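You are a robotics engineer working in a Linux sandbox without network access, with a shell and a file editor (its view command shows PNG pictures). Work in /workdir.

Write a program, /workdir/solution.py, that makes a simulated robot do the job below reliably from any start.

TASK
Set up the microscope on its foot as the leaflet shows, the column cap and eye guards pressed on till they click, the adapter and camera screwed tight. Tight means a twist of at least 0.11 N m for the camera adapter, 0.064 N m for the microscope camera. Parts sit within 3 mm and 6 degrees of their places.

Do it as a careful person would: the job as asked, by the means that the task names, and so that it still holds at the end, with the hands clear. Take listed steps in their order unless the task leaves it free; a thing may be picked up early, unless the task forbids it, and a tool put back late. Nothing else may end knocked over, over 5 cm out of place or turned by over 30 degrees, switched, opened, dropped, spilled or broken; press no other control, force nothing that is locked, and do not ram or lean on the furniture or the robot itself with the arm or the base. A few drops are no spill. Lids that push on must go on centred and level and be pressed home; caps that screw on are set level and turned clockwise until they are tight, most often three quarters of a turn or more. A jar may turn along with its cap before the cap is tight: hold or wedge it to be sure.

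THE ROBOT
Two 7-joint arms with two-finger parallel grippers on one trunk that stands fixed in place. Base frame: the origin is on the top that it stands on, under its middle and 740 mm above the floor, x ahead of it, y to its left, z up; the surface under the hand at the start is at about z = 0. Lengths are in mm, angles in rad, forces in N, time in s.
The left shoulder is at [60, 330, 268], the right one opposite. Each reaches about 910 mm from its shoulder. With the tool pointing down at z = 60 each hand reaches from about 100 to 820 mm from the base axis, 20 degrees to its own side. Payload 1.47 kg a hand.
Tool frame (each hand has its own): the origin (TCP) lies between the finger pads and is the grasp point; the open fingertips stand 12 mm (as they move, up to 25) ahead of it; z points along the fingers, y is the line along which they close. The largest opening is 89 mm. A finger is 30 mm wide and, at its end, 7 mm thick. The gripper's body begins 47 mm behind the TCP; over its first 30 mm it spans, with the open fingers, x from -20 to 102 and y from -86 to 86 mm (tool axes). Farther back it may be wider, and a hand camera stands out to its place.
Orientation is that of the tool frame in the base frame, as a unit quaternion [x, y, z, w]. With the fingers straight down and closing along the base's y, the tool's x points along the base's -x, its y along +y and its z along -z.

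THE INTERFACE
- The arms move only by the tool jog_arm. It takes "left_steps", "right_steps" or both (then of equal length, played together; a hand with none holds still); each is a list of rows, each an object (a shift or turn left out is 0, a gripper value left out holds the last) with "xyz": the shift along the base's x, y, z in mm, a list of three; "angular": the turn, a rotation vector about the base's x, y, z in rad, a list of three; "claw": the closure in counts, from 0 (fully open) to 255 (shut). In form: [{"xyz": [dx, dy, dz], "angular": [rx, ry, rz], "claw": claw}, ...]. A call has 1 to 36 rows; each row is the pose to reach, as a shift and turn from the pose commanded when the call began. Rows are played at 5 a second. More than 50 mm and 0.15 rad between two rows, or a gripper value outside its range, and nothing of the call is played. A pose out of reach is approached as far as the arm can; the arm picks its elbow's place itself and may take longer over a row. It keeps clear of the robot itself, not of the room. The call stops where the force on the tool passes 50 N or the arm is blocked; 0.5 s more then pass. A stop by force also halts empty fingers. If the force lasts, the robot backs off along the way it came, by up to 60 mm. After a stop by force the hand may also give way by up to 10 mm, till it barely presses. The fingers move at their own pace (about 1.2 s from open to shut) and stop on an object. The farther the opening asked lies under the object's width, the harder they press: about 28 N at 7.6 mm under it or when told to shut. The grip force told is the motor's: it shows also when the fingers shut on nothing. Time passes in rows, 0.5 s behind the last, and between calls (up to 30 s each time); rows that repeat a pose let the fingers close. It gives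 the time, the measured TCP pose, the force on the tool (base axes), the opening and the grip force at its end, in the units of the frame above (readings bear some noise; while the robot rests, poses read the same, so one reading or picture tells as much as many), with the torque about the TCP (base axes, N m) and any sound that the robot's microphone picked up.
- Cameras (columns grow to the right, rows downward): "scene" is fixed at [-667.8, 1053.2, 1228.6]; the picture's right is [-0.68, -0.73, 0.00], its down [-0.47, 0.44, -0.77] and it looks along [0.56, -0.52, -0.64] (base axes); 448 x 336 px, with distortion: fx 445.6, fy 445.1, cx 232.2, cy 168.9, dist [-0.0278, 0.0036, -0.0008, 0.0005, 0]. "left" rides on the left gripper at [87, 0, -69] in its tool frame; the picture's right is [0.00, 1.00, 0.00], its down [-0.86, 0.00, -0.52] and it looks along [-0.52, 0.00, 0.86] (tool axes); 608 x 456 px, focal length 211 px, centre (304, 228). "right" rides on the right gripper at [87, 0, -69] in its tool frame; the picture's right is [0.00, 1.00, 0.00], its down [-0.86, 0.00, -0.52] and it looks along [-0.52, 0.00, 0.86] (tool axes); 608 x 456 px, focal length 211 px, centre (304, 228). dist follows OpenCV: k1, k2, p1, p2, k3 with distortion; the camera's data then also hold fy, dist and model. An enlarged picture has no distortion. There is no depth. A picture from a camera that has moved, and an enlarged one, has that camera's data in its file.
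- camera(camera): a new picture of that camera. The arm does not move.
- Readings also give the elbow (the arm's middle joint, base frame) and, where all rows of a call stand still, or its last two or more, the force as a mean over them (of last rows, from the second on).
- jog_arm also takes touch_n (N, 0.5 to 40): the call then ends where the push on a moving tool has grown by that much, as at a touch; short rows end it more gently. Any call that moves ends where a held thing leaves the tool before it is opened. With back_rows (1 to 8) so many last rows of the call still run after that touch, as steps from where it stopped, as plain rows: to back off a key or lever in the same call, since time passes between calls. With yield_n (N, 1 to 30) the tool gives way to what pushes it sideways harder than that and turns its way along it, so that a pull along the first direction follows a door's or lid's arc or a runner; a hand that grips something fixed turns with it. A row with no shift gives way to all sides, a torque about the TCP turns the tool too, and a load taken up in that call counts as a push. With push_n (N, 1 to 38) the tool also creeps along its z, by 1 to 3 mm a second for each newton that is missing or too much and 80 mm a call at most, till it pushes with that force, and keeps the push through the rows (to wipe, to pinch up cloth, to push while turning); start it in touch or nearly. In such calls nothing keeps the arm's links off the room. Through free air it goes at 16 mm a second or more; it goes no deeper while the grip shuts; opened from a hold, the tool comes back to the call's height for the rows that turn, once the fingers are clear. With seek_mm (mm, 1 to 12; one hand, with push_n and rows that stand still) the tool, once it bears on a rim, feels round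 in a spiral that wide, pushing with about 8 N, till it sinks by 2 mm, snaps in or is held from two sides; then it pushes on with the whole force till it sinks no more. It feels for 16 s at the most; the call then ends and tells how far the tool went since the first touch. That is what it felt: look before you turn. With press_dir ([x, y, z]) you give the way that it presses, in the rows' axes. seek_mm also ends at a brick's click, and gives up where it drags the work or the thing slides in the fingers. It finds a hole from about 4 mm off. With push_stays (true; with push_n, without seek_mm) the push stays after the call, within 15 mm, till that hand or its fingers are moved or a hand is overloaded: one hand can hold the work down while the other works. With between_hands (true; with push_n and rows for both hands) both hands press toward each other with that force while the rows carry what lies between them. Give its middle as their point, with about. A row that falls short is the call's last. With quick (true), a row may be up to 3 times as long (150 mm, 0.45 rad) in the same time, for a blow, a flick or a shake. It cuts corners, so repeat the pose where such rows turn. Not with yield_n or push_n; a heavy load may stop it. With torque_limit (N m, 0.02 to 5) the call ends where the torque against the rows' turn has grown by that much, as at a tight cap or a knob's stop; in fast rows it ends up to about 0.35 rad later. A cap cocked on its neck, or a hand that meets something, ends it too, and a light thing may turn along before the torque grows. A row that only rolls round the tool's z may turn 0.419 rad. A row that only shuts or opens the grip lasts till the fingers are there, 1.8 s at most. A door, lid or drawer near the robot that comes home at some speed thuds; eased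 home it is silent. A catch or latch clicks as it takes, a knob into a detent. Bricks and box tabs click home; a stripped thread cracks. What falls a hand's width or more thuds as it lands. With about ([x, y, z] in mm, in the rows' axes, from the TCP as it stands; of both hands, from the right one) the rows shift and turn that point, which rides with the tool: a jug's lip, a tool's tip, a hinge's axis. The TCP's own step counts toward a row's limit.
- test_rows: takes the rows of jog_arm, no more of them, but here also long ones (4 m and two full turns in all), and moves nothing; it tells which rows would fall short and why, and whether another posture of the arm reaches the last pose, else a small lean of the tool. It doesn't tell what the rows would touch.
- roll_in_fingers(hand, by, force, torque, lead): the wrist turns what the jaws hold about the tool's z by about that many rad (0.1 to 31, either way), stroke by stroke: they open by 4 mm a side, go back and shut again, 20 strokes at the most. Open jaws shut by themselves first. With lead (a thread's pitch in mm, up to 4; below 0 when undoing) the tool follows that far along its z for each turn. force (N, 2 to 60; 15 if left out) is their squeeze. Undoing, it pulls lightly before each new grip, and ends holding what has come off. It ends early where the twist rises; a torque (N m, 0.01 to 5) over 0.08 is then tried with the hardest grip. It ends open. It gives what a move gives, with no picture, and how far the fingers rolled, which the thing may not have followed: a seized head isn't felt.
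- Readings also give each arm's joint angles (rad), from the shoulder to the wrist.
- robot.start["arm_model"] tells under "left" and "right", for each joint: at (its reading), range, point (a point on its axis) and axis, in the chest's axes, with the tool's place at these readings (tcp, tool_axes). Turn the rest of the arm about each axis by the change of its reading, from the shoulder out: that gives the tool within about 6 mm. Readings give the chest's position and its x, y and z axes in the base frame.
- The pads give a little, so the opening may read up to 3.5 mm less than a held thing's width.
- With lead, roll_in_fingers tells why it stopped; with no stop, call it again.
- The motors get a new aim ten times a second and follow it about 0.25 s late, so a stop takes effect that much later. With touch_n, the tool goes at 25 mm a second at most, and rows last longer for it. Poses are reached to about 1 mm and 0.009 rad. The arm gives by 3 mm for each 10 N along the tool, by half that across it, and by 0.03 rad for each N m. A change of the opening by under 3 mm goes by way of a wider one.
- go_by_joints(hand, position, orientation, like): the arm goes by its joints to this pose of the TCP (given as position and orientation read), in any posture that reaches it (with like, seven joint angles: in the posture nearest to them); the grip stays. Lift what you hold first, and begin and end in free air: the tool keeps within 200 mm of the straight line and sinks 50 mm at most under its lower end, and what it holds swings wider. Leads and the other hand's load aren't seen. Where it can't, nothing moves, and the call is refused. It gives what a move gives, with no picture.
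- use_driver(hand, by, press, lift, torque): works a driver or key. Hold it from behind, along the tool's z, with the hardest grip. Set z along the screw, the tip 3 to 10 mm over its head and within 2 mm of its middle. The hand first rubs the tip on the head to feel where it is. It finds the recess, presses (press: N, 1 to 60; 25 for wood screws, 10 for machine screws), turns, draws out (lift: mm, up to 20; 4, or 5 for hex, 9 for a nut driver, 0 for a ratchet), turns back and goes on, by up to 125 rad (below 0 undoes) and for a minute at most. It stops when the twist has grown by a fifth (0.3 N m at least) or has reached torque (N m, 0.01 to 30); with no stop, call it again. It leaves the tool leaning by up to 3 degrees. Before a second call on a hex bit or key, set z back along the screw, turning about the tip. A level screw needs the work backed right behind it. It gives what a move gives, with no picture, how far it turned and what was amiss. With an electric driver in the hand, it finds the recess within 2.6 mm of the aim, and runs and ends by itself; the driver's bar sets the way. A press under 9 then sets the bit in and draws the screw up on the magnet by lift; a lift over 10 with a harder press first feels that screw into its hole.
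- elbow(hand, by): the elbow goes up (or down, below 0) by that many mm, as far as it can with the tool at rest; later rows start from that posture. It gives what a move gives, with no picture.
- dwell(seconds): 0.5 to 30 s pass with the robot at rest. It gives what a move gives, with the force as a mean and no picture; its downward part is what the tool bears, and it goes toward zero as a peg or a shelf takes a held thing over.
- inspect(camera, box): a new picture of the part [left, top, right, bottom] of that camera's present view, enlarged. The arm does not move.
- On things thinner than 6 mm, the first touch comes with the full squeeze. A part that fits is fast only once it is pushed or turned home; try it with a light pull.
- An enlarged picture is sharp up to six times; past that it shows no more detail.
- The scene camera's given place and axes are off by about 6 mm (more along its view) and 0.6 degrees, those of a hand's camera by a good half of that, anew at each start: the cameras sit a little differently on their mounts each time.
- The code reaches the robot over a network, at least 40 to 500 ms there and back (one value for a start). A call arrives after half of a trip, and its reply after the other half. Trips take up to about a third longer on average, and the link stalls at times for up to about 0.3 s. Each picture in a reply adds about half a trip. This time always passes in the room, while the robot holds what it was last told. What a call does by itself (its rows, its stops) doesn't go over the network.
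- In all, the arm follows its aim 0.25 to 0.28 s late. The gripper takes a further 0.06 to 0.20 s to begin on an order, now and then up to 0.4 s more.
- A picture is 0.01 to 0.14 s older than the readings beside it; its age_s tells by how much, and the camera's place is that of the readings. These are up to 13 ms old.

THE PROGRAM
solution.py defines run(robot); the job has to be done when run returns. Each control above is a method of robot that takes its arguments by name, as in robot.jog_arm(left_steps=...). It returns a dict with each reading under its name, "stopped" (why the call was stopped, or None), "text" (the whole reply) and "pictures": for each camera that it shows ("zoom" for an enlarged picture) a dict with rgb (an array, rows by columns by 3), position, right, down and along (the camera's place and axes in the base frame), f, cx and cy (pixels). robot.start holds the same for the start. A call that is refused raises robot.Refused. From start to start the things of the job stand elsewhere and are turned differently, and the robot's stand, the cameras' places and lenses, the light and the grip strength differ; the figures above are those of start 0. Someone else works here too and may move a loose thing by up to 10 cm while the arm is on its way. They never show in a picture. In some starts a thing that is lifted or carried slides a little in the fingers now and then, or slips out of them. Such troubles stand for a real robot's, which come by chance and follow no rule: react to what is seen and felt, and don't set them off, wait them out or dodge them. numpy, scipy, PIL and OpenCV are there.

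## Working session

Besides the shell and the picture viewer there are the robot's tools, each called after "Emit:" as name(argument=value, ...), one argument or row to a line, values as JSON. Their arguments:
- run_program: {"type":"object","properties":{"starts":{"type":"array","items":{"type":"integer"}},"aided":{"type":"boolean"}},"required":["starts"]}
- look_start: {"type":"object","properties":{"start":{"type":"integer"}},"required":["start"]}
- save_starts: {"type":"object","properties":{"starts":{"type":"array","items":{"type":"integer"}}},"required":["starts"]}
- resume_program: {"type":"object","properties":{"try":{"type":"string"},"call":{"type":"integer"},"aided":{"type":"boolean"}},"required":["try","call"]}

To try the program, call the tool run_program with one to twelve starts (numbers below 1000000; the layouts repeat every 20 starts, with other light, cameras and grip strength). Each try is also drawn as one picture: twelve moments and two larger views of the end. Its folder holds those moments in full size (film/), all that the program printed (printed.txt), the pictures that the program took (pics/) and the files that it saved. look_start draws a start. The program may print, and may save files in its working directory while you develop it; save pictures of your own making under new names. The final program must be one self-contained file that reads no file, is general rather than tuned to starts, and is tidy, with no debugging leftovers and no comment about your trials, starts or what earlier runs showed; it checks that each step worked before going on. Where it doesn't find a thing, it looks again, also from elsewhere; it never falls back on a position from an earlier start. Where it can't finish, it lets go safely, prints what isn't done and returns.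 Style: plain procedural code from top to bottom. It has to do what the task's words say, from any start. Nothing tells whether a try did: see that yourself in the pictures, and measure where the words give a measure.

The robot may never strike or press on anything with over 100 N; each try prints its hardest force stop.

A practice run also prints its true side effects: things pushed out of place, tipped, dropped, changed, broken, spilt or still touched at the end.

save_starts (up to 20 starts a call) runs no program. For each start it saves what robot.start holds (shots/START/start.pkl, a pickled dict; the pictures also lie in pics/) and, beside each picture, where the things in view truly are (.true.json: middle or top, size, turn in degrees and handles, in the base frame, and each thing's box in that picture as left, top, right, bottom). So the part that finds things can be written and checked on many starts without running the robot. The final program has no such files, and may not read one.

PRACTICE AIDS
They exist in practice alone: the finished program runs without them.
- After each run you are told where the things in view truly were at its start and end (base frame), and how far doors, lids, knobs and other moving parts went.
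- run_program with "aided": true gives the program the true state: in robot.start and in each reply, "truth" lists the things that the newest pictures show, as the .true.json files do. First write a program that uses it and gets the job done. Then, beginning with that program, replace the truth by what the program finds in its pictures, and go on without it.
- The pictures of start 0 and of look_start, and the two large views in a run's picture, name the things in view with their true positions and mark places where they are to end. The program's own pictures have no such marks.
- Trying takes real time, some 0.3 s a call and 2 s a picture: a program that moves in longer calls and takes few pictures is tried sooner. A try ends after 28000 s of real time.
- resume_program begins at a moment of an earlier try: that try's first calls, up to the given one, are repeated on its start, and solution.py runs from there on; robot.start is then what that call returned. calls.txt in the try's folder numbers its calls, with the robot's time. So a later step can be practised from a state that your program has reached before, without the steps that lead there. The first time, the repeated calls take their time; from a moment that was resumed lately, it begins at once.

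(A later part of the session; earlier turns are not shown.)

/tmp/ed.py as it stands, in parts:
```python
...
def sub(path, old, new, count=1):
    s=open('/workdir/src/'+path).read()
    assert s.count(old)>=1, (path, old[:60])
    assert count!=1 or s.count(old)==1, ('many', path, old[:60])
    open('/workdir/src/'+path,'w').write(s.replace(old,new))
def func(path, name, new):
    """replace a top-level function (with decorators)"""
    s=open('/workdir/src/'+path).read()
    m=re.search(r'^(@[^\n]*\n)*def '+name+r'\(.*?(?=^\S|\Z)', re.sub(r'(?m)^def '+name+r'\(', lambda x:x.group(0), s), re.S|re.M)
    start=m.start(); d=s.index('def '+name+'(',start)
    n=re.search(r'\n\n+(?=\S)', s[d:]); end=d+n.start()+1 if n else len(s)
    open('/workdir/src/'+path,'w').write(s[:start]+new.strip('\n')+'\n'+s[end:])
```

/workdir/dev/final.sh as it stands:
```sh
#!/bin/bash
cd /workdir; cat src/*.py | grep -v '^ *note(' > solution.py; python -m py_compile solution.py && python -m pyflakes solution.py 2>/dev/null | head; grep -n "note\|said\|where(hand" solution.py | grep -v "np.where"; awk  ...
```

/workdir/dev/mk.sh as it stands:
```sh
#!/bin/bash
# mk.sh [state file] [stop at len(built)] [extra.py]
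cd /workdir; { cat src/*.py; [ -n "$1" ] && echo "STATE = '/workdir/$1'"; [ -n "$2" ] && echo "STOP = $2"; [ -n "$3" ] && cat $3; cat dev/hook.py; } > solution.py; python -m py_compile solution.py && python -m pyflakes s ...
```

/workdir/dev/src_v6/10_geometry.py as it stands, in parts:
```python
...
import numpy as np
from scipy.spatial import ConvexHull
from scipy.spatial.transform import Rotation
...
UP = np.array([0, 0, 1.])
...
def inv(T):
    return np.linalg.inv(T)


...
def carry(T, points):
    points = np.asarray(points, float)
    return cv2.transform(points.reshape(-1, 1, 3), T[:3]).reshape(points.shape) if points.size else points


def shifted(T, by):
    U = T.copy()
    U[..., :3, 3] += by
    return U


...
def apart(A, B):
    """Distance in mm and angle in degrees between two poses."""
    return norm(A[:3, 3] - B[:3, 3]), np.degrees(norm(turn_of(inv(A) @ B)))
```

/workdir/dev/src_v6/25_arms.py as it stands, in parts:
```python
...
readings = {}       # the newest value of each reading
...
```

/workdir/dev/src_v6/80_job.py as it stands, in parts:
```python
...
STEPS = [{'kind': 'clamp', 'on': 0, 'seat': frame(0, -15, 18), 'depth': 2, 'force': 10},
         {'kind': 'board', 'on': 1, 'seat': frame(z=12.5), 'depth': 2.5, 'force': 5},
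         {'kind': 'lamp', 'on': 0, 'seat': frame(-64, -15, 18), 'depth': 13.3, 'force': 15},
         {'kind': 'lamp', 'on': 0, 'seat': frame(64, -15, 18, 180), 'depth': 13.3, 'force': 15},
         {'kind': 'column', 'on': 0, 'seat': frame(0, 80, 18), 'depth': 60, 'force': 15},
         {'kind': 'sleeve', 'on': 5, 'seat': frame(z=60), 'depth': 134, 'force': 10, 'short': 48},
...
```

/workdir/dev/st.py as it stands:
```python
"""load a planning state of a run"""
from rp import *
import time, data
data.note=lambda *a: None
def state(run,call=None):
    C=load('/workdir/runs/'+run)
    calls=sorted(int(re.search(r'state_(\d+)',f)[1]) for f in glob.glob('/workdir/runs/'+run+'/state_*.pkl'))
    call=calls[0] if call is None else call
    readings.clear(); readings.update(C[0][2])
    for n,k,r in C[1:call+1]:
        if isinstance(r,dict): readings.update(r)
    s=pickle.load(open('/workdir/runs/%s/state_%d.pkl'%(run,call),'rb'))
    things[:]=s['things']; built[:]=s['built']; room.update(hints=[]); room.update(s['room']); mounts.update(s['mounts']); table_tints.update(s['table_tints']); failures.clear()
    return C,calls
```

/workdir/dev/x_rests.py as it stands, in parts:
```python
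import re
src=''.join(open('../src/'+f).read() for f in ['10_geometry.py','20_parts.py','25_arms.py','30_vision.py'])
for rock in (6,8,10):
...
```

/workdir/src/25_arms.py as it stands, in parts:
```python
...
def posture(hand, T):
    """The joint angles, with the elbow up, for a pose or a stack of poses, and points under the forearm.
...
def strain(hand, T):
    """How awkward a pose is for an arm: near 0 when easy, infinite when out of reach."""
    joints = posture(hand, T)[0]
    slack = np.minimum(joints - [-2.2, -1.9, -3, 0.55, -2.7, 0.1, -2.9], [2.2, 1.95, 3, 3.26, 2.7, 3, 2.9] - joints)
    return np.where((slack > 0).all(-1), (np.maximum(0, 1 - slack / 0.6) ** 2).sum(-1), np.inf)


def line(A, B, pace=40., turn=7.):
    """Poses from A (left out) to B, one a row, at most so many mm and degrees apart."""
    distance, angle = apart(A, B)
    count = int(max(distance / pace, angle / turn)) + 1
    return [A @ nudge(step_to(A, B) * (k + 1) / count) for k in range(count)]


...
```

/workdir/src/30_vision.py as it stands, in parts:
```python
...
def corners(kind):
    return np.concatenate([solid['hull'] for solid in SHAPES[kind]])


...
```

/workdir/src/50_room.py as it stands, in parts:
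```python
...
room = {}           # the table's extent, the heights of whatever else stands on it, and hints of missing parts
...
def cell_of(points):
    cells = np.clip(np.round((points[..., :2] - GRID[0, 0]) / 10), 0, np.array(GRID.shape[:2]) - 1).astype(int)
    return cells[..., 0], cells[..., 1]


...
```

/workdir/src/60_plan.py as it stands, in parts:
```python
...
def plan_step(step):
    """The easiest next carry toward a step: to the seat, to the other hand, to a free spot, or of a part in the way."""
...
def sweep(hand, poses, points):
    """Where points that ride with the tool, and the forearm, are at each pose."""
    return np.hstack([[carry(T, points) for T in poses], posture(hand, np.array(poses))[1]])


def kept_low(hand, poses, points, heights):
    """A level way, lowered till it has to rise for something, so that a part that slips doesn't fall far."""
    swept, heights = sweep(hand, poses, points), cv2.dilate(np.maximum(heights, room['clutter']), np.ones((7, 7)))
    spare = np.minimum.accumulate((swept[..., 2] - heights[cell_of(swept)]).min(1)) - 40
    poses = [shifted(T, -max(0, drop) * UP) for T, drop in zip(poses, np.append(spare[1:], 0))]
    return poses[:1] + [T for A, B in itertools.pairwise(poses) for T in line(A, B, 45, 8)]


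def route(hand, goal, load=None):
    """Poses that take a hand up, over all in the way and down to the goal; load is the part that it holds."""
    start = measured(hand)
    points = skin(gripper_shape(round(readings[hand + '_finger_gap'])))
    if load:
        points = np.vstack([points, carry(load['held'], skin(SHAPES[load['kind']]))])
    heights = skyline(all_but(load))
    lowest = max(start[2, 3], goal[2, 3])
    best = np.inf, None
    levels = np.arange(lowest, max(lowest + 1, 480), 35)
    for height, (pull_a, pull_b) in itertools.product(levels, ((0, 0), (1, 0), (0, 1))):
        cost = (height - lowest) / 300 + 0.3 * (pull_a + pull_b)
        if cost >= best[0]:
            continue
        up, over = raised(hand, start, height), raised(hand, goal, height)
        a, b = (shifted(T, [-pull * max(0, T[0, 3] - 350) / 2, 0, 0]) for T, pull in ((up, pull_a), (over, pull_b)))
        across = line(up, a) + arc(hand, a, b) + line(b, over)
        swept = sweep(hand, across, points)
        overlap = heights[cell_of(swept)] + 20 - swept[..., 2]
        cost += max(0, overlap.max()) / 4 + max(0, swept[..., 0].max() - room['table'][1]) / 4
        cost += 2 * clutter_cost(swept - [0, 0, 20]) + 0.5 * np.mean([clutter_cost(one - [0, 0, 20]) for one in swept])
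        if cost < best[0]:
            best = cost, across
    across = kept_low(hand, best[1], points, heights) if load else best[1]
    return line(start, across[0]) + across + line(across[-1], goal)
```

```bash
cd /workdir/dev && python - <<'E'
from ed import *
sub('60_plan.py','''        swept = sweep(hand, across, points)''','''        swept = sweep(hand, [up] + across, points)''')
sub('60_plan.py','''            best = cost, across
''','''            best = cost, [up] + across
''')
sub('60_plan.py','line(start, across[0]) + across + line','line(start, across[0]) + across[1:] + line')
E
cat > x5.py <<'E'
from st import *
import data
run=sys.argv[1]
C,calls=state(run)
for call in calls[4:]:
    state(run,call); step=STEPS[len(built)-1]
    plan=plan_step(step)
    if 'hand' not in plan or 'second' in plan: continue
    hand,th=plan['hand'],plan['thing']
    T=shifted(plan['start']@plan['tool'],30*UP)
    readings[hand+'_position']=T[:3,3]; readings[hand+'_orientation']=Rotation.from_matrix(T[:3,:3]).as_quat(); readings[hand+'_joint angles']=posture(hand,T)[0]; readings[hand+'_finger_gap']=plan['width']
    th['held']=inv(plan['tool'])
    goal=shifted(plan['end']@plan['tool'],plan['way_in'])
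    t=time.time(); R=[T]+route(hand,goal,th)
    d=np.array([apart(A,B) for A,B in itertools.pairwise(R)]).max(0)
    print(step['kind'],round(plan['cost'],1),hand,d.round(1),'%.1fs'%(time.time()-t),[int(carry(X@th['held'],corners(th['kind']))[:,2].min()) for X in R], 'strain %.1f'%strain(hand,np.array(R)).max())
E
python x5.py 028_start128 & python x5.py 028_start135 > /tmp/a1; wait; cat /tmp/a1
```

```text
column 0.1 right [43.8  6.9] 0.6s [30, 39, 39, 40, 40, 40, 81, 102, 104, 104, 104, 104, 104, 104, 104, 104, 104, 104, 104, 104, 117, 117, 117, 117, 117, 117, 117, 117, 117, 124, 89] strain 0.0
sleeve 0.8 right [37.4  6.8] 0.7s [30, 39, 40, 40, 40, 40, 40, 40, 40, 40, 40, 40, 40, 40, 40, 40, 40, 77, 114, 114, 123, 124, 161, 198, 236, 243, 252, 252, 252, 253, 253, 253, 253, 253, 253, 253, 253, 253, 253, 253, 259, 224] strain 0.0
bracket 0.1 right [43.8  2.5] 0.4s [30, 56, 83, 110, 153, 195, 237, 254, 254, 254, 254, 261, 226] strain 0.0
cap 0.1 right [40.8  6.8] 0.5s [29, 39, 40, 40, 40, 40, 39, 56, 56, 56, 59, 98, 138, 177, 208, 239, 252, 252, 252, 252, 259, 224] strain 0.0
zoom 0.3 right [38.8  1.3] 0.2s [30, 53, 76, 76, 87, 94, 117, 143, 170, 179, 179, 179, 179, 179, 144] strain 0.2
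head 2.2 right [35.   6.9] 2.1s [30, 64, 99, 134, 169, 204, 239, 239, 239, 239, 249, 249, 249, 249, 249, 249, 249, 249, 249, 249, 249, 249, 249, 249, 249, 249, 249, 249, 249, 249, 249, 249, 249, 249, 249, 249, 249, 250, 215, 180, 145, 110, 75, 40] strain 0.1
eyepiece 1.0 right [35.   3.3] 0.4s [30, 60, 90, 120, 125, 127, 130, 133, 138, 141, 144, 147, 151, 155, 160, 166, 171, 177, 183, 190, 202, 214, 240, 266, 274, 281, 282, 282, 282, 283, 283, 283, 248] strain 0.2
eyepiece 1.5 right [36.9  6.5] 0.7s [30, 66, 103, 140, 177, 214, 251, 288, 288, 305, 308, 308, 308, 308, 308, 308, 307, 307, 307, 307, 307, 307, 307, 307, 307, 307, 312, 312, 312, 314, 315, 315, 315, 316, 316, 316, 317, 318, 283, 248] strain 0.0
guard 0.4 right [39.6  4.4] 0.7s [29, 65, 100, 136, 171, 206, 207, 239, 255, 292, 306, 306, 306, 306, 306, 306, 306, 306, 305, 305, 305, 305, 305, 305, 304, 304, 304, 304, 304, 304, 304, 304, 304, 303, 303, 303, 303, 303, 303, 303, 303, 303, 303, 303, 303, 303, 303, 303, 303, 303, 303, 303, 268] strain 0.1
guard 2.7 left [36.3  6.8] 1.8s [29, 66, 102, 138, 174, 211, 247, 283, 319, 319, 319, 319, 319, 319, 319, 319, 319, 319, 319, 319, 319, 319, 319, 319, 319, 319, 319, 319, 319, 319, 319, 319, 319, 319, 319, 319, 319, 319, 319, 319, 319, 319, 320, 320, 285, 250, 215, 180, 145, 110, 75, 40] strain 0.3
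adapter 8.2 left [37.4  3.2] 3.2s [29, 66, 102, 139, 175, 212, 248, 284, 284, 284, 284, 284, 284, 284, 284, 284, 284, 284, 284, 284, 284, 284, 284, 284, 284, 284, 284, 284, 284, 284, 284, 284, 284, 284, 284, 284, 284, 284, 284, 284, 284, 284, 284, 284, 284, 284, 284, 284, 284, 284, 284, 284, 284, 284, 284, 284, 284, 284, 284, 284, 284, 284, 284, 284, 284, 284, 284, 284, 249, 214, 179, 144, 109, 74, 39] strain inf
camera 3.1 right [39.3  0.3] 2.5s [29, 66, 102, 139, 175, 212, 248, 284, 284, 284, 284, 284, 284, 284, 284, 284, 284, 284, 284, 284, 284, 284, 284, 284, 284, 284, 284, 284, 284, 284, 284, 284, 284, 285, 285, 250, 215, 180, 145, 110, 75, 40] strain 0.2
column 1.1 right [35.   6.3] 1.1s [29, 62, 95, 128, 161, 194, 194, 194, 194, 194, 194, 194, 194, 194, 194, 194, 194, 194, 194, 159, 124, 89] strain 0.3
sleeve 0.8 right [40.6  6.9] 0.6s [30, 39, 40, 40, 53, 53, 53, 53, 53, 53, 53, 53, 53, 78, 103, 103, 144, 184, 184, 184, 184, 184, 184, 184, 184, 184, 184, 217, 243, 253, 253, 253, 253, 253, 253, 253, 253, 253, 260, 225] strain 0.0
bracket 0.1 right [41.2  1. ] 0.2s [30, 61, 93, 124, 128, 168, 207, 247, 254, 254, 254, 254, 261, 226] strain 0.0
cap 0.1 right [38.   4.1] 0.2s [29, 39, 40, 40, 40, 69, 99, 129, 146, 164, 189, 215, 234, 253, 253, 253, 253, 260, 225] strain 0.0
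zoom 3.2 right [38.3  6.6] 0.6s [29, 50, 70, 71, 70, 70, 70, 70, 107, 130, 153, 160, 171, 171, 171, 171, 179, 179, 179, 179, 179, 179, 179, 179, 179, 144] strain 0.2
head 0.2 right [36.8  5.6] 0.4s [30, 53, 77, 107, 136, 165, 195, 216, 238, 244, 244, 244, 244, 244, 209] strain 0.0
eyepiece 0.5 right [39.5  3.1] 0.5s [30, 39, 67, 94, 102, 106, 110, 119, 128, 134, 139, 149, 183, 198, 220, 244, 269, 283, 283, 283, 284, 284, 284, 285, 285, 250] strain 0.2
```

```bash
cd /workdir/dev && python - <<'E'
from ed import *
func('60_plan.py','kept_low','''
def kept_low(hand, poses, points, heights):
    """A level way, lowered before and behind what it has to clear, so that a part that slips doesn't fall far."""
    heights, free = cv2.dilate(np.maximum(heights, room['clutter']), np.ones((5, 5))), []
    for drop in range(20, 400, 20):
        lowered = shifted(np.array(poses), -drop * UP)
        swept = sweep(hand, lowered, points)
        free.append(((swept[..., 2] - heights[cell_of(swept)]).min(1) > 30) & (strain(hand, lowered) < 1.5))
    drops = 20 * minimum_filter1d(np.logical_and.accumulate(free).sum(0), 3)
    drops = np.maximum(np.minimum.accumulate(drops), np.minimum.accumulate(drops[::-1])[::-1])
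    poses = [shifted(T, -drop * UP) for T, drop in zip(poses, drops)]
    return poses[:1] + [T for A, B in itertools.pairwise(poses) for T in line(A, B, 45, 8)]
''')
sub('10_geometry.py','from scipy.spatial import ConvexHull','from scipy.ndimage import minimum_filter1d\nfrom scipy.spatial import ConvexHull')
E
python x5.py 028_start128 & python x5.py 028_start135 > /tmp/a1; wait; cat /tmp/a1
```

```text
column 0.1 right [42.6  6.9] 1.0s [30, 44, 44, 44, 44, 44, 84, 84, 104, 104, 104, 104, 104, 104, 104, 104, 104, 104, 104, 104, 104, 124, 124, 124, 124, 124, 124, 124, 124, 124, 89] strain 0.0
sleeve 0.8 right [40.2  6.8] 0.7s [30, 40, 40, 40, 40, 40, 40, 40, 40, 40, 40, 40, 40, 40, 40, 40, 40, 40, 40, 80, 120, 120, 120, 120, 160, 200, 240, 260, 260, 260, 260, 260, 260, 260, 259, 259, 259, 259, 259, 259, 259, 224] strain 0.0
bracket 0.1 right [43.6  2.5] 0.6s [30, 61, 61, 101, 141, 181, 221, 261, 261, 261, 261, 261, 226] strain 0.0
cap 0.1 right [42.7  6.8] 0.7s [29, 39, 39, 39, 39, 39, 39, 39, 59, 59, 59, 92, 126, 159, 199, 239, 239, 259, 259, 259, 259, 224] strain 0.0
zoom 0.3 right [36.3  1.3] 0.6s [30, 39, 39, 59, 79, 99, 99, 119, 139, 159, 179, 179, 179, 179, 179, 144] strain 0.2
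head 2.2 right [41.4  6.9] 2.8s [30, 69, 109, 149, 189, 229, 229, 229, 229, 249, 249, 249, 249, 249, 249, 249, 249, 249, 249, 249, 249, 249, 229, 189, 149, 129, 89, 49, 49, 49, 49, 49, 49, 49, 49, 49, 50, 50, 40] strain 0.1
eyepiece 1.0 right [42.5  3.3] 0.7s [30, 40, 40, 40, 40, 40, 40, 39, 79, 119, 119, 119, 139, 159, 159, 160, 160, 180, 180, 200, 221, 261, 281, 282, 282, 282, 283, 283, 283, 248] strain 0.4
eyepiece 1.5 right [37.9  6.5] 1.1s [30, 67, 105, 143, 181, 219, 257, 277, 277, 277, 276, 276, 276, 276, 275, 275, 275, 275, 275, 275, 275, 275, 275, 275, 275, 295, 316, 316, 316, 316, 316, 317, 317, 317, 318, 318, 298, 273, 248] strain 0.0
guard 0.4 right [41.5  4.4] 1.0s [29, 69, 109, 148, 188, 188, 208, 207, 227, 267, 267, 267, 266, 266, 286, 286, 286, 285, 285, 285, 285, 285, 285, 284, 284, 284, 284, 284, 284, 284, 284, 284, 283, 283, 283, 303, 303, 303, 303, 303, 303, 303, 303, 303, 303, 303, 303, 303, 303, 303, 303, 268] strain 0.1
guard 2.7 left [41.7  6.8] 3.2s [29, 66, 102, 138, 174, 211, 247, 283, 319, 319, 319, 319, 319, 319, 319, 319, 319, 319, 319, 319, 319, 319, 319, 319, 319, 299, 299, 279, 279, 279, 279, 249, 219, 199, 179, 179, 179, 179, 179, 179, 179, 139, 106, 73, 39, 40, 40, 40] strain 0.3
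adapter 8.2 left [40.   3.2] 3.0s [29, 66, 102, 139, 175, 212, 248, 284, 284, 284, 284, 284, 284, 284, 284, 284, 284, 284, 284, 284, 284, 284, 284, 284, 284, 284, 284, 284, 284, 284, 284, 284, 284, 284, 284, 284, 284, 284, 284, 284, 284, 284, 284, 284, 284, 284, 284, 284, 284, 284, 284, 284, 284, 284, 284, 284, 284, 284, 284, 284, 284, 284, 284, 284, 284, 284, 284, 244, 204, 164, 124, 84, 44, 39] strain inf
camera 3.1 right [43.2  0.3] 1.8s [29, 44, 44, 44, 44, 44, 44, 44, 44, 74, 104, 124, 164, 204, 244, 284, 284, 284, 284, 284, 284, 284, 284, 284, 264, 244, 214, 184, 154, 124, 94, 64, 64, 44, 44, 45, 39] strain 0.2
column 1.1 right [42.1  6.3] 1.5s [29, 62, 95, 128, 161, 194, 194, 194, 154, 114, 114, 114, 114, 114, 114, 114, 114, 114, 114, 114, 89] strain 0.3
sleeve 0.8 right [41.8  6.9] 0.7s [30, 40, 40, 40, 40, 40, 40, 40, 40, 40, 40, 40, 40, 40, 40, 80, 120, 160, 160, 160, 160, 160, 160, 160, 160, 160, 160, 180, 220, 240, 260, 260, 260, 260, 260, 260, 260, 260, 260, 225] strain 0.0
bracket 0.1 right [41.4  1. ] 0.5s [30, 55, 81, 121, 161, 201, 241, 261, 261, 261, 261, 261, 226] strain 0.0
cap 0.1 right [41.7  4.1] 0.7s [29, 40, 40, 40, 40, 40, 80, 120, 160, 180, 200, 230, 260, 260, 260, 260, 260, 225] strain 0.0
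zoom 3.2 right [35.   6.6] 0.7s [29, 54, 79, 79, 79, 79, 79, 79, 99, 119, 139, 159, 179, 179, 179, 179, 179, 179, 179, 179, 179, 179, 179, 179, 144] strain 0.2
head 0.2 right [44.1  5.6] 0.6s [30, 45, 85, 125, 165, 195, 225, 244, 244, 244, 244, 244, 209] strain 0.0
eyepiece 0.5 right [43.9  3.1] 0.6s [30, 43, 43, 43, 42, 42, 42, 42, 42, 42, 42, 82, 122, 162, 182, 202, 242, 283, 283, 283, 284, 284, 284, 285, 285, 250] strain 0.6
```

```bash
cd /workdir && dev/final.sh && python dev/lint.py | grep -v shadow; dev/mk.sh
```

```text
1973 solution.py
unused globals ['run']
forward in posture {'outward'}
```

Emit:
run_program(
  starts=[146,148,140,155,141,143,144,147,149,150,151,152],
)

```text
start 146: the program ran to its end; ended at 2161 s after 712 calls; force stops 0; side effects: none; picture: runs/030_start146/film.png
truly, at the start (base frame, mm): microscope foot middle [349.0, -97.0, 39.0], turned -89.0 degrees; board clamp middle [327.0, 221.0, 8.0], turned -115.0 degrees; practice board middle [222.0, 155.0, 14.0], turned -90.0 degrees; spot lamp middle [443.0, 164.0, 34.0], turned -72.0 degrees; spot lamp middle [386.0, 320.0, 34.0], turned -134.0 degrees; microscope column middle [46.0, 217.0, 97.0], turned 42.0 degrees; spacer sleeve middle [521.0, 116.0, 18.0], turned 18.0 degrees; focus bracket middle [392.0, 47.0, 32.0], turned -89.0 degrees; zoom body middle [339.0, -398.0, 48.0], turned 59.0 degrees; prism head middle [392.0, -257.0, 35.0], turned -94.0 degrees; microscope eyepiece middle [216.0, -217.0, 25.0], turned 103.0 degrees; microscope eyepiece middle [226.0, -342.0, 25.0], turned 2.0 degrees; column cap middle [117.0, 211.0, 7.0], turned -68.0 degrees; eye guard middle [234.0, -493.0, 7.0], turned 169.0 degrees; eye guard middle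 [127.0, -178.0, 7.0], turned -164.0 degrees; camera adapter middle [159.0, -92.0, 18.0], turned 73.0 degrees
truly, at the end (base frame, mm): microscope foot middle [349.0, -97.0, 39.0], turned -89.0 degrees; board clamp middle [334.0, -98.0, 26.0], turned 91.0 degrees; practice board middle [334.0, -98.0, 32.0], turned -89.0 degrees; spot lamp middle [333.0, -41.0, 52.0], turned -88.0 degrees; spot lamp middle [335.0, -155.0, 52.0], turned 92.0 degrees; microscope column middle [428.0, -96.0, 115.0], turned 91.0 degrees; spacer sleeve middle [429.0, -96.0, 96.0], turned -89.0 degrees; focus bracket middle [374.0, -97.0, 145.0], turned -89.0 degrees; zoom body middle [333.0, -99.0, 151.0], turned 91.0 degrees; prism head middle [327.0, -99.0, 219.0], turned -88.0 degrees; microscope eyepiece middle [289.0, -132.0, 248.0], turned -39.0 degrees; microscope eyepiece middle [287.0, -70.0, 248.0], turned -163.0 degrees; column cap middle [428.0, -96.0, 211.0], turned -102.0 degrees; eye guard middle [273.0, -132.0, 269.0], turned 42.0 degrees; eye guard middle [271.0, -70.0, 269.0], turned -63.0 degrees; camera adapter middle [354.0, -99.0, 251.0], turned -5.0 degrees
The microscope is set up.

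start 148: the program ran to its end; ended at 3201 s after 1089 calls; force stops 0; side effects: none; picture: runs/030_start148/film.png
truly, at the start (base frame, mm): microscope foot middle [380.0, -237.0, 39.0], turned -79.0 degrees; board clamp middle [123.0, -176.0, 8.0], turned 30.0 degrees; practice board middle [272.0, 55.0, 14.0], turned -90.0 degrees; spot lamp middle [554.0, -47.0, 34.0], turned 32.0 degrees; spot lamp middle [418.0, 60.0, 34.0], turned -107.0 degrees; microscope column middle [361.0, 107.0, 97.0], turned -80.0 degrees; spacer sleeve middle [633.0, 6.0, 18.0], turned -27.0 degrees; focus bracket middle [397.0, -53.0, 32.0], turned -92.0 degrees; zoom body middle [278.0, -473.0, 48.0], turned -90.0 degrees; prism head middle [429.0, -429.0, 35.0], turned 71.0 degrees; microscope eyepiece middle [183.0, -579.0, 25.0], turned 104.0 degrees; microscope eyepiece middle [501.0, -552.0, 25.0], turned 70.0 degrees; column cap middle [254.0, 142.0, 7.0], turned -78.0 degrees; eye guard middle [495.0, -616.0, 7.0], turned 103.0 degrees; eye guard middle [214.0, -256.0, 7.0], turned 167.0 degrees; camera adapter middle [142.0, -263.0, 18.0], turned -106.0 degrees
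truly, at the end (base frame, mm): microscope foot middle [380.0, -237.0, 39.0], turned -79.0 degrees; board clamp middle [366.0, -240.0, 26.0], turned 101.0 degrees; practice board middle [366.0, -240.0, 32.0], turned -79.0 degrees; spot lamp middle [354.0, -184.0, 52.0], turned -79.0 degrees; spot lamp middle [376.0, -295.0, 52.0], turned 101.0 degrees; microscope column middle [458.0, -221.0, 115.0], turned 101.0 degrees; spacer sleeve middle [458.0, -221.0, 96.0], turned 101.0 degrees; focus bracket middle [405.0, -231.0, 145.0], turned -79.0 degrees; zoom body middle [365.0, -238.0, 151.0], turned -79.0 degrees; prism head middle [359.0, -240.0, 219.0], turned -77.0 degrees; microscope eyepiece middle [327.0, -279.0, 248.0], turned 150.0 degrees; microscope eyepiece middle [313.0, -218.0, 248.0], turned -109.0 degrees; column cap middle [457.0, -221.0, 211.0], turned -102.0 degrees; eye guard middle [312.0, -282.0, 269.0], turned -178.0 degrees; eye guard middle [298.0, -222.0, 269.0], turned -116.0 degrees; camera adapter middle [385.0, -234.0, 251.0], turned -56.0 degrees
The microscope is set up.

start 140: the program ran to its end; ended at 1188 s after 496 calls; force stops 0; side effects: none; picture: runs/030_start140/film.png
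truly, at the start (base frame, mm): microscope foot middle [370.0, 150.0, 39.0], turned -90.0 degrees; board clamp middle [391.0, 311.0, 8.0], turned -48.0 degrees; practice board middle [272.0, 405.0, 14.0], turned -90.0 degrees; spot lamp middle [237.0, 310.0, 34.0], turned 9.0 degrees; spot lamp middle [472.0, 434.0, 34.0], turned 157.0 degrees; microscope column middle [628.0, 376.0, 97.0], turned 4.0 degrees; spacer sleeve middle [378.0, 538.0, 18.0], turned -127.0 degrees; focus bracket middle [575.0, 251.0, 32.0], turned 100.0 degrees; zoom body middle [152.0, 190.0, 48.0], turned 173.0 degrees; prism head middle [443.0, -68.0, 35.0], turned 63.0 degrees; microscope eyepiece middle [225.0, 5.0, 25.0], turned -176.0 degrees; microscope eyepiece middle [452.0, -213.0, 25.0], turned 121.0 degrees; column cap middle [509.0, 363.0, 7.0], turned -41.0 degrees; eye guard middle [175.0, 74.0, 7.0], turned 180.0 degrees; eye guard middle [134.0, -257.0, 7.0], turned -137.0 degrees; camera adapter middle [341.0, -53.0, 18.0], turned -91.0 degrees
truly, at the end (base frame, mm): microscope foot middle [370.0, 150.0, 39.0], turned -90.0 degrees; board clamp middle [355.0, 150.0, 26.0], turned -90.0 degrees; practice board middle [355.0, 151.0, 32.0], turned -90.0 degrees; spot lamp middle [355.0, 93.0, 52.0], turned 90.0 degrees; spot lamp middle [355.0, 207.0, 52.0], turned -90.0 degrees; microscope column middle [449.0, 150.0, 115.0], turned -90.0 degrees; spacer sleeve middle [450.0, 150.0, 96.0], turned 90.0 degrees; focus bracket middle [395.0, 149.0, 145.0], turned -90.0 degrees; zoom body middle [354.0, 149.0, 151.0], turned 90.0 degrees; prism head middle [348.0, 149.0, 219.0], turned -89.0 degrees; microscope eyepiece middle [308.0, 179.0, 248.0], turned -125.0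 degrees; microscope eyepiece middle [309.0, 117.0, 248.0], turned -179.0 degrees; column cap middle [449.0, 150.0, 211.0], turned -133.0 degrees; eye guard middle [293.0, 117.0, 269.0], turned 94.0 degrees; eye guard middle [292.0, 179.0, 269.0], turned 115.0 degrees; camera adapter middle [375.0, 149.0, 251.0], turned -165.0 degrees
The microscope is set up.

start 155: the program ran to its end; ended at 1132 s after 486 calls; force stops 0; side effects: none; picture: runs/030_start155/film.png
truly, at the start (base frame, mm): microscope foot middle [370.0, -250.0, 39.0], turned -90.0 degrees; board clamp middle [313.0, 152.0, 8.0], turned 53.0 degrees; practice board middle [272.0, 5.0, 14.0], turned -90.0 degrees; spot lamp middle [632.0, -132.0, 34.0], turned 159.0 degrees; spot lamp middle [545.0, -173.0, 34.0], turned -28.0 degrees; microscope column middle [638.0, 10.0, 97.0], turned -161.0 degrees; spacer sleeve middle [464.0, 161.0, 18.0], turned 139.0 degrees; focus bracket middle [377.0, -103.0, 32.0], turned -85.0 degrees; zoom body middle [181.0, -359.0, 48.0], turned -37.0 degrees; prism head middle [368.0, -447.0, 35.0], turned -123.0 degrees; microscope eyepiece middle [229.0, -670.0, 25.0], turned 63.0 degrees; microscope eyepiece middle [329.0, -616.0, 25.0], turned 71.0 degrees; column cap middle [415.0, 51.0, 7.0], turned 94.0 degrees; eye guard middle [459.0, -623.0, 7.0], turned -175.0 degrees; eye guard middle [120.0, -518.0, 7.0], turned -144.0 degrees; camera adapter middle [235.0, -505.0, 18.0], turned -153.0 degrees
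truly, at the end (base frame, mm): microscope foot middle [370.0, -250.0, 39.0], turned -90.0 degrees; board clamp middle [355.0, -250.0, 26.0], turned -90.0 degrees; practice board middle [356.0, -251.0, 32.0], turned -90.0 degrees; spot lamp middle [355.0, -307.0, 52.0], turned 90.0 degrees; spot lamp middle [355.0, -193.0, 52.0], turned -90.0 degrees; microscope column middle [449.0, -250.0, 115.0], turned 90.0 degrees; spacer sleeve middle [450.0, -250.0, 96.0], turned -90.0 degrees; focus bracket middle [395.0, -251.0, 145.0], turned -90.0 degrees; zoom body middle [354.0, -251.0, 151.0], turned 90.0 degrees; prism head middle [348.0, -251.0, 219.0], turned -90.0 degrees; microscope eyepiece middle [308.0, -220.0, 248.0], turned -77.0 degrees; microscope eyepiece middle [308.0, -282.0, 248.0], turned 122.0 degrees; column cap middle [449.0, -251.0, 211.0], turned -90.0 degrees; eye guard middle [293.0, -282.0, 269.0], turned -84.0 degrees; eye guard middle [293.0, -220.0, 269.0], turned 114.0 degrees; camera adapter middle [374.0, -251.0, 251.0], turned -161.0 degrees
The microscope is set up.

start 141: the program ran to its end; ended at 3654 s after 1192 calls; force stops 0; side effects: none; picture: runs/030_start141/film.png
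truly, at the start (base frame, mm): microscope foot middle [367.0, 47.0, 39.0], turned -97.0 degrees; board clamp middle [196.0, 210.0, 8.0], turned 140.0 degrees; practice board middle [272.0, 305.0, 14.0], turned -90.0 degrees; spot lamp middle [564.0, 246.0, 34.0], turned -134.0 degrees; microscope column middle [477.0, 260.0, 97.0], turned 168.0 degrees; spacer sleeve middle [536.0, 148.0, 18.0], turned 9.0 degrees; focus bracket middle [374.0, 378.0, 32.0], turned -175.0 degrees; zoom body middle [369.0, -380.0, 48.0], turned 74.0 degrees; prism head middle [436.0, -167.0, 35.0], turned -80.0 degrees; microscope eyepiece middle [177.0, -97.0, 25.0], turned 124.0 degrees; microscope eyepiece middle [340.0, -196.0, 25.0], turned -80.0 degrees; column cap middle [458.0, 461.0, 7.0], turned -38.0 degrees; eye guard middle [304.0, -113.0, 7.0], turned 99.0 degrees; eye guard middle [437.0, -291.0, 7.0], turned -20.0 degrees; camera adapter middle [260.0, -374.0, 18.0], turned 116.0 degrees; microscope camera middle [241.0, -263.0, 20.0], turned 138.0 degrees
truly, at the end (base frame, mm): microscope foot middle [367.0, 46.0, 39.0], turned -97.0 degrees; board clamp middle [352.0, 48.0, 26.0], turned -97.0 degrees; practice board middle [352.0, 48.0, 32.0], turned -97.0 degrees; spot lamp middle [360.0, 105.0, 52.0], turned -97.0 degrees; spot lamp middle [345.0, -8.0, 52.0], turned 83.0 degrees; microscope column middle [446.0, 36.0, 115.0], turned 83.0 degrees; spacer sleeve middle [446.0, 35.0, 96.0], turned -97.0 degrees; focus bracket middle [392.0, 42.0, 145.0], turned -97.0 degrees; zoom body middle [351.0, 48.0, 151.0], turned -101.0 degrees; prism head middle [344.0, 49.0, 219.0], turned -102.0 degrees; microscope eyepiece middle [312.0, 88.0, 248.0], turned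 168.0 degrees; microscope eyepiece middle [299.0, 27.0, 248.0], turned -56.0 degrees; column cap middle [445.0, 36.0, 211.0], turned -66.0 degrees; eye guard middle [297.0, 91.0, 269.0], turned 157.0 degrees; eye guard middle [284.0, 30.0, 269.0], turned -124.0 degrees; camera adapter middle [370.0, 44.0, 251.0], turned -67.0 degrees
The microscope is set up.

start 143: the program ran to its end; ended at 1510 s after 605 calls; force stops 0; side effects: none; picture: runs/030_start143/film.png
truly, at the start (base frame, mm): microscope foot middle [297.0, 193.0, 39.0], turned -88.0 degrees; board clamp middle [169.0, 370.0, 8.0], turned -127.0 degrees; practice board middle [272.0, 405.0, 14.0], turned -90.0 degrees; spot lamp middle [431.0, 439.0, 34.0], turned -159.0 degrees; spot lamp middle [329.0, 565.0, 34.0], turned -128.0 degrees; microscope column middle [499.0, 570.0, 97.0], turned 165.0 degrees; spacer sleeve middle [484.0, 175.0, 18.0], turned -1.0 degrees; focus bracket middle [515.0, 336.0, 32.0], turned 75.0 degrees; zoom body middle [178.0, -21.0, 48.0], turned -159.0 degrees; prism head middle [384.0, -28.0, 35.0], turned -131.0 degrees; microscope eyepiece middle [255.0, -239.0, 25.0], turned -64.0 degrees; microscope eyepiece middle [494.0, -58.0, 25.0], turned 143.0 degrees; column cap middle [359.0, 331.0, 7.0], turned 156.0 degrees; eye guard middle [498.0, 47.0, 7.0], turned 100.0 degrees; eye guard middle [363.0, -175.0, 7.0], turned 160.0 degrees; camera adapter middle [170.0, -220.0, 18.0], turned 8.0 degrees
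truly, at the end (base frame, mm): microscope foot middle [297.0, 193.0, 39.0], turned -88.0 degrees; board clamp middle [282.0, 193.0, 26.0], turned -88.0 degrees; practice board middle [282.0, 192.0, 32.0], turned -88.0 degrees; spot lamp middle [280.0, 250.0, 52.0], turned -88.0 degrees; spot lamp middle [285.0, 136.0, 52.0], turned 92.0 degrees; microscope column middle [377.0, 197.0, 115.0], turned 92.0 degrees; spacer sleeve middle [377.0, 197.0, 96.0], turned -88.0 degrees; focus bracket middle [322.0, 195.0, 145.0], turned -88.0 degrees; zoom body middle [282.0, 194.0, 151.0], turned -88.0 degrees; prism head middle [275.0, 194.0, 219.0], turned -87.0 degrees; microscope eyepiece middle [238.0, 160.0, 248.0], turned -24.0 degrees; microscope eyepiece middle [234.0, 222.0, 248.0], turned -127.0 degrees; column cap middle [376.0, 197.0, 211.0], turned 92.0 degrees; eye guard middle [219.0, 221.0, 269.0], turned -122.0 degrees; eye guard middle [222.0, 160.0, 269.0], turned 112.0 degrees; camera adapter middle [302.0, 195.0, 251.0], turned -122.0 degrees
The microscope is set up.

start 144: the program ran to its end; ended at 1205 s after 494 calls; force stops 0; side effects: none; picture: runs/030_start144/film.png
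truly, at the start (base frame, mm): microscope foot middle [367.0, -138.0, 39.0], turned -93.0 degrees; board clamp middle [355.0, 217.0, 8.0], turned -86.0 degrees; practice board middle [272.0, 105.0, 14.0], turned -90.0 degrees; spot lamp middle [134.0, 187.0, 34.0], turned 82.0 degrees; spot lamp middle [462.0, 198.0, 34.0], turned -85.0 degrees; microscope column middle [424.0, 9.0, 97.0], turned 30.0 degrees; spacer sleeve middle [589.0, 115.0, 18.0], turned 0.0 degrees; focus bracket middle [573.0, -28.0, 32.0], turned -172.0 degrees; zoom body middle [154.0, -148.0, 48.0], turned 100.0 degrees; prism head middle [370.0, -397.0, 35.0], turned -109.0 degrees; microscope eyepiece middle [142.0, -452.0, 25.0], turned -25.0 degrees; microscope eyepiece middle [433.0, -492.0, 25.0], turned -2.0 degrees; column cap middle [541.0, 266.0, 7.0], turned 64.0 degrees; eye guard middle [470.0, -280.0, 7.0], turned -135.0 degrees; eye guard middle [214.0, -361.0, 7.0], turned 158.0 degrees; camera adapter middle [174.0, -267.0, 18.0], turned -116.0 degrees
truly, at the end (base frame, mm): microscope foot middle [367.0, -138.0, 39.0], turned -93.0 degrees; board clamp middle [353.0, -137.0, 26.0], turned 87.0 degrees; practice board middle [353.0, -138.0, 32.0], turned -93.0 degrees; spot lamp middle [350.0, -194.0, 52.0], turned 87.0 degrees; spot lamp middle [355.0, -80.0, 52.0], turned -93.0 degrees; microscope column middle [447.0, -143.0, 115.0], turned -93.0 degrees; spacer sleeve middle [447.0, -143.0, 96.0], turned -93.0 degrees; focus bracket middle [393.0, -140.0, 145.0], turned -93.0 degrees; zoom body middle [351.0, -138.0, 151.0], turned -96.0 degrees; prism head middle [345.0, -138.0, 219.0], turned -95.0 degrees; microscope eyepiece middle [308.0, -103.0, 248.0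], turned 26.0 degrees; microscope eyepiece middle [302.0, -165.0, 248.0], turned -63.0 degrees; column cap middle [446.0, -143.0, 211.0], turned 62.0 degrees; eye guard middle [287.0, -163.0, 269.0], turned -41.0 degrees; eye guard middle [293.0, -102.0, 269.0], turned -149.0 degrees; camera adapter middle [371.0, -140.0, 251.0], turned 152.0 degrees
The microscope is set up.

start 147: the program ran to its end; ended at 1208 s after 478 calls; force stops 0; side effects: none; picture: runs/030_start147/film.png
truly, at the start (base frame, mm): microscope foot middle [373.0, -38.0, 39.0], turned -90.0 degrees; board clamp middle [229.0, 111.0, 8.0], turned 61.0 degrees; practice board middle [272.0, 205.0, 14.0], turned -90.0 degrees; spot lamp middle [575.0, 189.0, 34.0], turned -172.0 degrees; spot lamp middle [331.0, 360.0, 34.0], turned 54.0 degrees; microscope column middle [639.0, 249.0, 97.0], turned -51.0 degrees; spacer sleeve middle [503.0, 120.0, 18.0], turned -36.0 degrees; focus bracket middle [635.0, 60.0, 32.0], turned 26.0 degrees; zoom body middle [177.0, -5.0, 48.0], turned 77.0 degrees; prism head middle [444.0, -217.0, 35.0], turned -116.0 degrees; microscope eyepiece middle [203.0, -139.0, 25.0], turned -116.0 degrees; column cap middle [136.0, 129.0, 7.0], turned -174.0 degrees; eye guard middle [169.0, -394.0, 7.0], turned 82.0 degrees; eye guard middle [429.0, -464.0, 7.0], turned 119.0 degrees; camera adapter middle [284.0, -159.0, 18.0], turned 160.0 degrees; microscope camera middle [379.0, -392.0, 20.0], turned -131.0 degrees
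truly, at the end (base frame, mm): microscope foot middle [373.0, -38.0, 39.0], turned -90.0 degrees; board clamp middle [359.0, -38.0, 26.0], turned 90.0 degrees; practice board middle [358.0, -38.0, 32.0], turned -90.0 degrees; spot lamp middle [358.0, 18.0, 52.0], turned -90.0 degrees; spot lamp middle [358.0, -95.0, 52.0], turned 90.0 degrees; microscope column middle [453.0, -37.0, 115.0], turned -90.0 degrees; spacer sleeve middle [453.0, -37.0, 96.0], turned -90.0 degrees; focus bracket middle [398.0, -37.0, 145.0], turned -90.0 degrees; zoom body middle [358.0, -37.0, 151.0], turned -90.0 degrees; prism head middle [351.0, -37.0, 219.0], turned -88.0 degrees; microscope eyepiece middle [311.0, -7.0, 248.0], turned 142.0 degrees; microscope eyepiece middle [313.0, -69.0, 248.0], turned 110.0 degrees; column cap middle [452.0, -37.0, 211.0], turned -162.0 degrees; eye guard middle [297.0, -70.0, 269.0], turned -15.0 degrees; camera adapter middle [378.0, -36.0, 251.0], turned -174.0 degrees; microscope camera middle [377.0, -36.0, 283.0], turned 0.0 degrees
The microscope is set up.

start 149: the program ran to its end; ended at 1354 s after 519 calls; force stops 0; side effects: none; picture: runs/030_start149/film.png
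truly, at the start (base frame, mm): microscope foot middle [392.0, 20.0, 39.0], turned -89.0 degrees; board clamp middle [182.0, 330.0, 8.0], turned 104.0 degrees; practice board middle [272.0, 305.0, 14.0], turned -90.0 degrees; spot lamp middle [415.0, 160.0, 34.0], turned 102.0 degrees; spot lamp middle [177.0, 121.0, 34.0], turned 56.0 degrees; microscope column middle [569.0, 28.0, 97.0], turned -166.0 degrees; spacer sleeve middle [555.0, 205.0, 18.0], turned 28.0 degrees; focus bracket middle [403.0, 251.0, 32.0], turned -91.0 degrees; zoom body middle [168.0, -204.0, 48.0], turned -12.0 degrees; prism head middle [312.0, -168.0, 35.0], turned 114.0 degrees; microscope eyepiece middle [448.0, -321.0, 25.0], turned 91.0 degrees; microscope eyepiece middle [315.0, -342.0, 25.0], turned 1.0 degrees; column cap middle [520.0, 359.0, 7.0], turned -47.0 degrees; eye guard middle [133.0, -25.0, 7.0], turned -176.0 degrees; eye guard middle [179.0, -283.0, 7.0], turned -88.0 degrees; camera adapter middle [433.0, -151.0, 18.0], turned -7.0 degrees
truly, at the end (base frame, mm): microscope foot middle [393.0, 19.0, 39.0], turned -90.0 degrees; board clamp middle [378.0, 19.0, 26.0], turned -90.0 degrees; practice board middle [378.0, 19.0, 32.0], turned -90.0 degrees; spot lamp middle [378.0, 76.0, 52.0], turned -90.0 degrees; spot lamp middle [379.0, -38.0, 52.0], turned 90.0 degrees; microscope column middle [473.0, 20.0, 115.0], turned 90.0 degrees; spacer sleeve middle [473.0, 20.0, 96.0], turned -90.0 degrees; focus bracket middle [418.0, 20.0, 145.0], turned -90.0 degrees; zoom body middle [377.0, 20.0, 151.0], turned 87.0 degrees; prism head middle [370.0, 20.0, 219.0], turned -91.0 degrees; microscope eyepiece middle [330.0, -11.0, 248.0], turned -47.0 degrees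; microscope eyepiece middle [331.0, 52.0, 248.0], turned -128.0 degrees; column cap middle [472.0, 20.0, 211.0], turned -158.0 degrees; eye guard middle [315.0, -10.0, 269.0], turned 159.0 degrees; camera adapter middle [397.0, 19.0, 251.0], turned -132.0 degrees; microscope camera middle [396.0, 19.0, 283.0], turned -88.0 degrees
The microscope is set up.

start 150: the program ran to its end; ended at 1145 s after 473 calls; force stops 0; side effects: none; picture: runs/030_start150/film.png
truly, at the start (base frame, mm): microscope foot middle [293.0, 67.0, 39.0], turned -89.0 degrees; board clamp middle [476.0, 388.0, 8.0], turned 95.0 degrees; practice board middle [272.0, 305.0, 14.0], turned -90.0 degrees; spot lamp middle [449.0, 308.0, 34.0], turned 175.0 degrees; spot lamp middle [546.0, 255.0, 34.0], turned -32.0 degrees; microscope column middle [531.0, 502.0, 97.0], turned -62.0 degrees; spacer sleeve middle [567.0, 173.0, 18.0], turned -74.0 degrees; focus bracket middle [356.0, 210.0, 32.0], turned -89.0 degrees; zoom body middle [231.0, -137.0, 48.0], turned -177.0 degrees; prism head middle [465.0, -250.0, 35.0], turned 87.0 degrees; microscope eyepiece middle [435.0, -346.0, 25.0], turned 40.0 degrees; microscope eyepiece middle [319.0, -139.0, 25.0], turned 109.0 degrees; column cap middle [335.0, 445.0, 7.0], turned 66.0 degrees; eye guard middle [240.0, -261.0, 7.0], turned -143.0 degrees; eye guard middle [385.0, -135.0, 7.0], turned -89.0 degrees; camera adapter middle [141.0, -229.0, 18.0], turned -88.0 degrees
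truly, at the end (base frame, mm): microscope foot middle [293.0, 67.0, 39.0], turned -89.0 degrees; board clamp middle [278.0, 66.0, 26.0], turned -89.0 degrees; practice board middle [278.0, 66.0, 32.0], turned -88.0 degrees; spot lamp middle [279.0, 10.0, 52.0], turned 91.0 degrees; spot lamp middle [276.0, 123.0, 52.0], turned -89.0 degrees; microscope column middle [372.0, 69.0, 115.0], turned 92.0 degrees; spacer sleeve middle [372.0, 69.0, 96.0], turned 92.0 degrees; focus bracket middle [318.0, 67.0, 145.0], turned -88.0 degrees; zoom body middle [277.0, 65.0, 151.0], turned 90.0 degrees; prism head middle [270.0, 65.0, 219.0], turned -90.0 degrees; microscope eyepiece middle [231.0, 96.0, 248.0], turned 108.0 degrees; microscope eyepiece middle [231.0, 34.0, 248.0], turned 150.0 degrees; column cap middle [371.0, 68.0, 211.0], turned 76.0 degrees; eye guard middle [215.0, 96.0, 269.0], turned -90.0 degrees; eye guard middle [215.0, 34.0, 269.0], turned 175.0 degrees; camera adapter middle [297.0, 65.0, 251.0], turned 171.0 degrees
The microscope is set up.

start 151: the program ran to its end; ended at 1435 s after 609 calls; force stops 0; side effects: none; picture: runs/030_start151/film.png
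truly, at the start (base frame, mm): microscope foot middle [263.0, -260.0, 39.0], turned 94.0 degrees; board clamp middle [138.0, -110.0, 8.0], turned 12.0 degrees; practice board middle [272.0, 5.0, 14.0], turned -90.0 degrees; spot lamp middle [428.0, 111.0, 34.0], turned -149.0 degrees; spot lamp middle [535.0, 9.0, 34.0], turned 167.0 degrees; microscope column middle [293.0, 121.0, 97.0], turned -81.0 degrees; spacer sleeve middle [479.0, -251.0, 18.0], turned 0.0 degrees; focus bracket middle [647.0, -109.0, 32.0], turned -169.0 degrees; zoom body middle [223.0, -418.0, 48.0], turned -20.0 degrees; prism head middle [364.0, -423.0, 35.0], turned -178.0 degrees; microscope eyepiece middle [223.0, -659.0, 25.0], turned 115.0 degrees; microscope eyepiece middle [443.0, -682.0, 25.0], turned 138.0 degrees; column cap middle [356.0, -86.0, 7.0], turned 79.0 degrees; eye guard middle [449.0, -522.0, 7.0], turned 118.0 degrees; eye guard middle [383.0, -683.0, 7.0], turned 93.0 degrees; camera adapter middle [406.0, -596.0, 18.0], turned 65.0 degrees
truly, at the end (base frame, mm): microscope foot middle [263.0, -260.0, 39.0], turned 94.0 degrees; board clamp middle [278.0, -259.0, 26.0], turned -86.0 degrees; practice board middle [278.0, -259.0, 32.0], turned 94.0 degrees; spot lamp middle [274.0, -202.0, 52.0], turned -85.0 degrees; spot lamp middle [283.0, -315.0, 52.0], turned 94.0 degrees; microscope column middle [184.0, -265.0, 115.0], turned -86.0 degrees; spacer sleeve middle [184.0, -266.0, 96.0], turned -86.0 degrees; focus bracket middle [238.0, -261.0, 145.0], turned 94.0 degrees; zoom body middle [280.0, -257.0, 151.0], turned 91.0 degrees; prism head middle [286.0, -257.0, 219.0], turned 91.0 degrees; microscope eyepiece middle [326.0, -288.0, 248.0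], turned 175.0 degrees; microscope eyepiece middle [325.0, -225.0, 248.0], turned -167.0 degrees; column cap middle [185.0, -265.0, 211.0], turned -126.0 degrees; eye guard middle [342.0, -287.0, 269.0], turned -107.0 degrees; eye guard middle [341.0, -225.0, 269.0], turned 169.0 degrees; camera adapter middle [260.0, -257.0, 251.0], turned 167.0 degrees
The microscope is set up.

start 152: the program ran to its end; ended at 1405 s after 552 calls; force stops 0; side effects: none; picture: runs/030_start152/film.png
truly, at the start (base frame, mm): microscope foot middle [388.0, -45.0, 39.0], turned 17.0 degrees; board clamp middle [162.0, 41.0, 8.0], turned 53.0 degrees; practice board middle [272.0, 205.0, 14.0], turned -90.0 degrees; spot lamp middle [406.0, 133.0, 34.0], turned 90.0 degrees; spot lamp middle [430.0, 297.0, 34.0], turned 58.0 degrees; microscope column middle [340.0, 215.0, 97.0], turned 138.0 degrees; spacer sleeve middle [348.0, 356.0, 18.0], turned 173.0 degrees; focus bracket middle [655.0, 123.0, 32.0], turned 153.0 degrees; zoom body middle [207.0, -102.0, 48.0], turned 170.0 degrees; prism head middle [370.0, -260.0, 35.0], turned -176.0 degrees; microscope eyepiece middle [285.0, -357.0, 25.0], turned 24.0 degrees; microscope eyepiece middle [472.0, -320.0, 25.0], turned 101.0 degrees; column cap middle [200.0, 188.0, 7.0], turned 65.0 degrees; eye guard middle [247.0, -211.0, 7.0], turned 86.0 degrees; eye guard middle [386.0, -368.0, 7.0], turned 179.0 degrees; camera adapter middle [201.0, -397.0, 18.0], turned -171.0 degrees
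truly, at the end (base frame, mm): microscope foot middle [388.0, -45.0, 39.0], turned 17.0 degrees; board clamp middle [392.0, -60.0, 26.0], turned -163.0 degrees; practice board middle [392.0, -60.0, 32.0], turned 17.0 degrees; spot lamp middle [337.0, -76.0, 52.0], turned 17.0 degrees; spot lamp middle [446.0, -43.0, 52.0], turned -163.0 degrees; microscope column middle [365.0, 31.0, 115.0], turned -163.0 degrees; spacer sleeve middle [364.0, 31.0, 96.0], turned 17.0 degrees; focus bracket middle [381.0, -21.0, 145.0], turned 17.0 degrees; zoom body middle [394.0, -61.0, 151.0], turned -167.0 degrees; prism head middle [395.0, -67.0, 219.0], turned 13.0 degrees; microscope eyepiece middle [374.0, -112.0, 248.0], turned 173.0 degrees; microscope eyepiece middle [434.0, -98.0, 248.0], turned 168.0 degrees; column cap middle [365.0, 30.0, 211.0], turned 107.0 degrees; eye guard middle [378.0, -128.0, 269.0], turned 40.0 degrees; eye guard middle [438.0, -114.0, 269.0], turned 107.0 degrees; camera adapter middle [390.0, -41.0, 251.0], turned 141.0 degrees
The microscope is set up.
```

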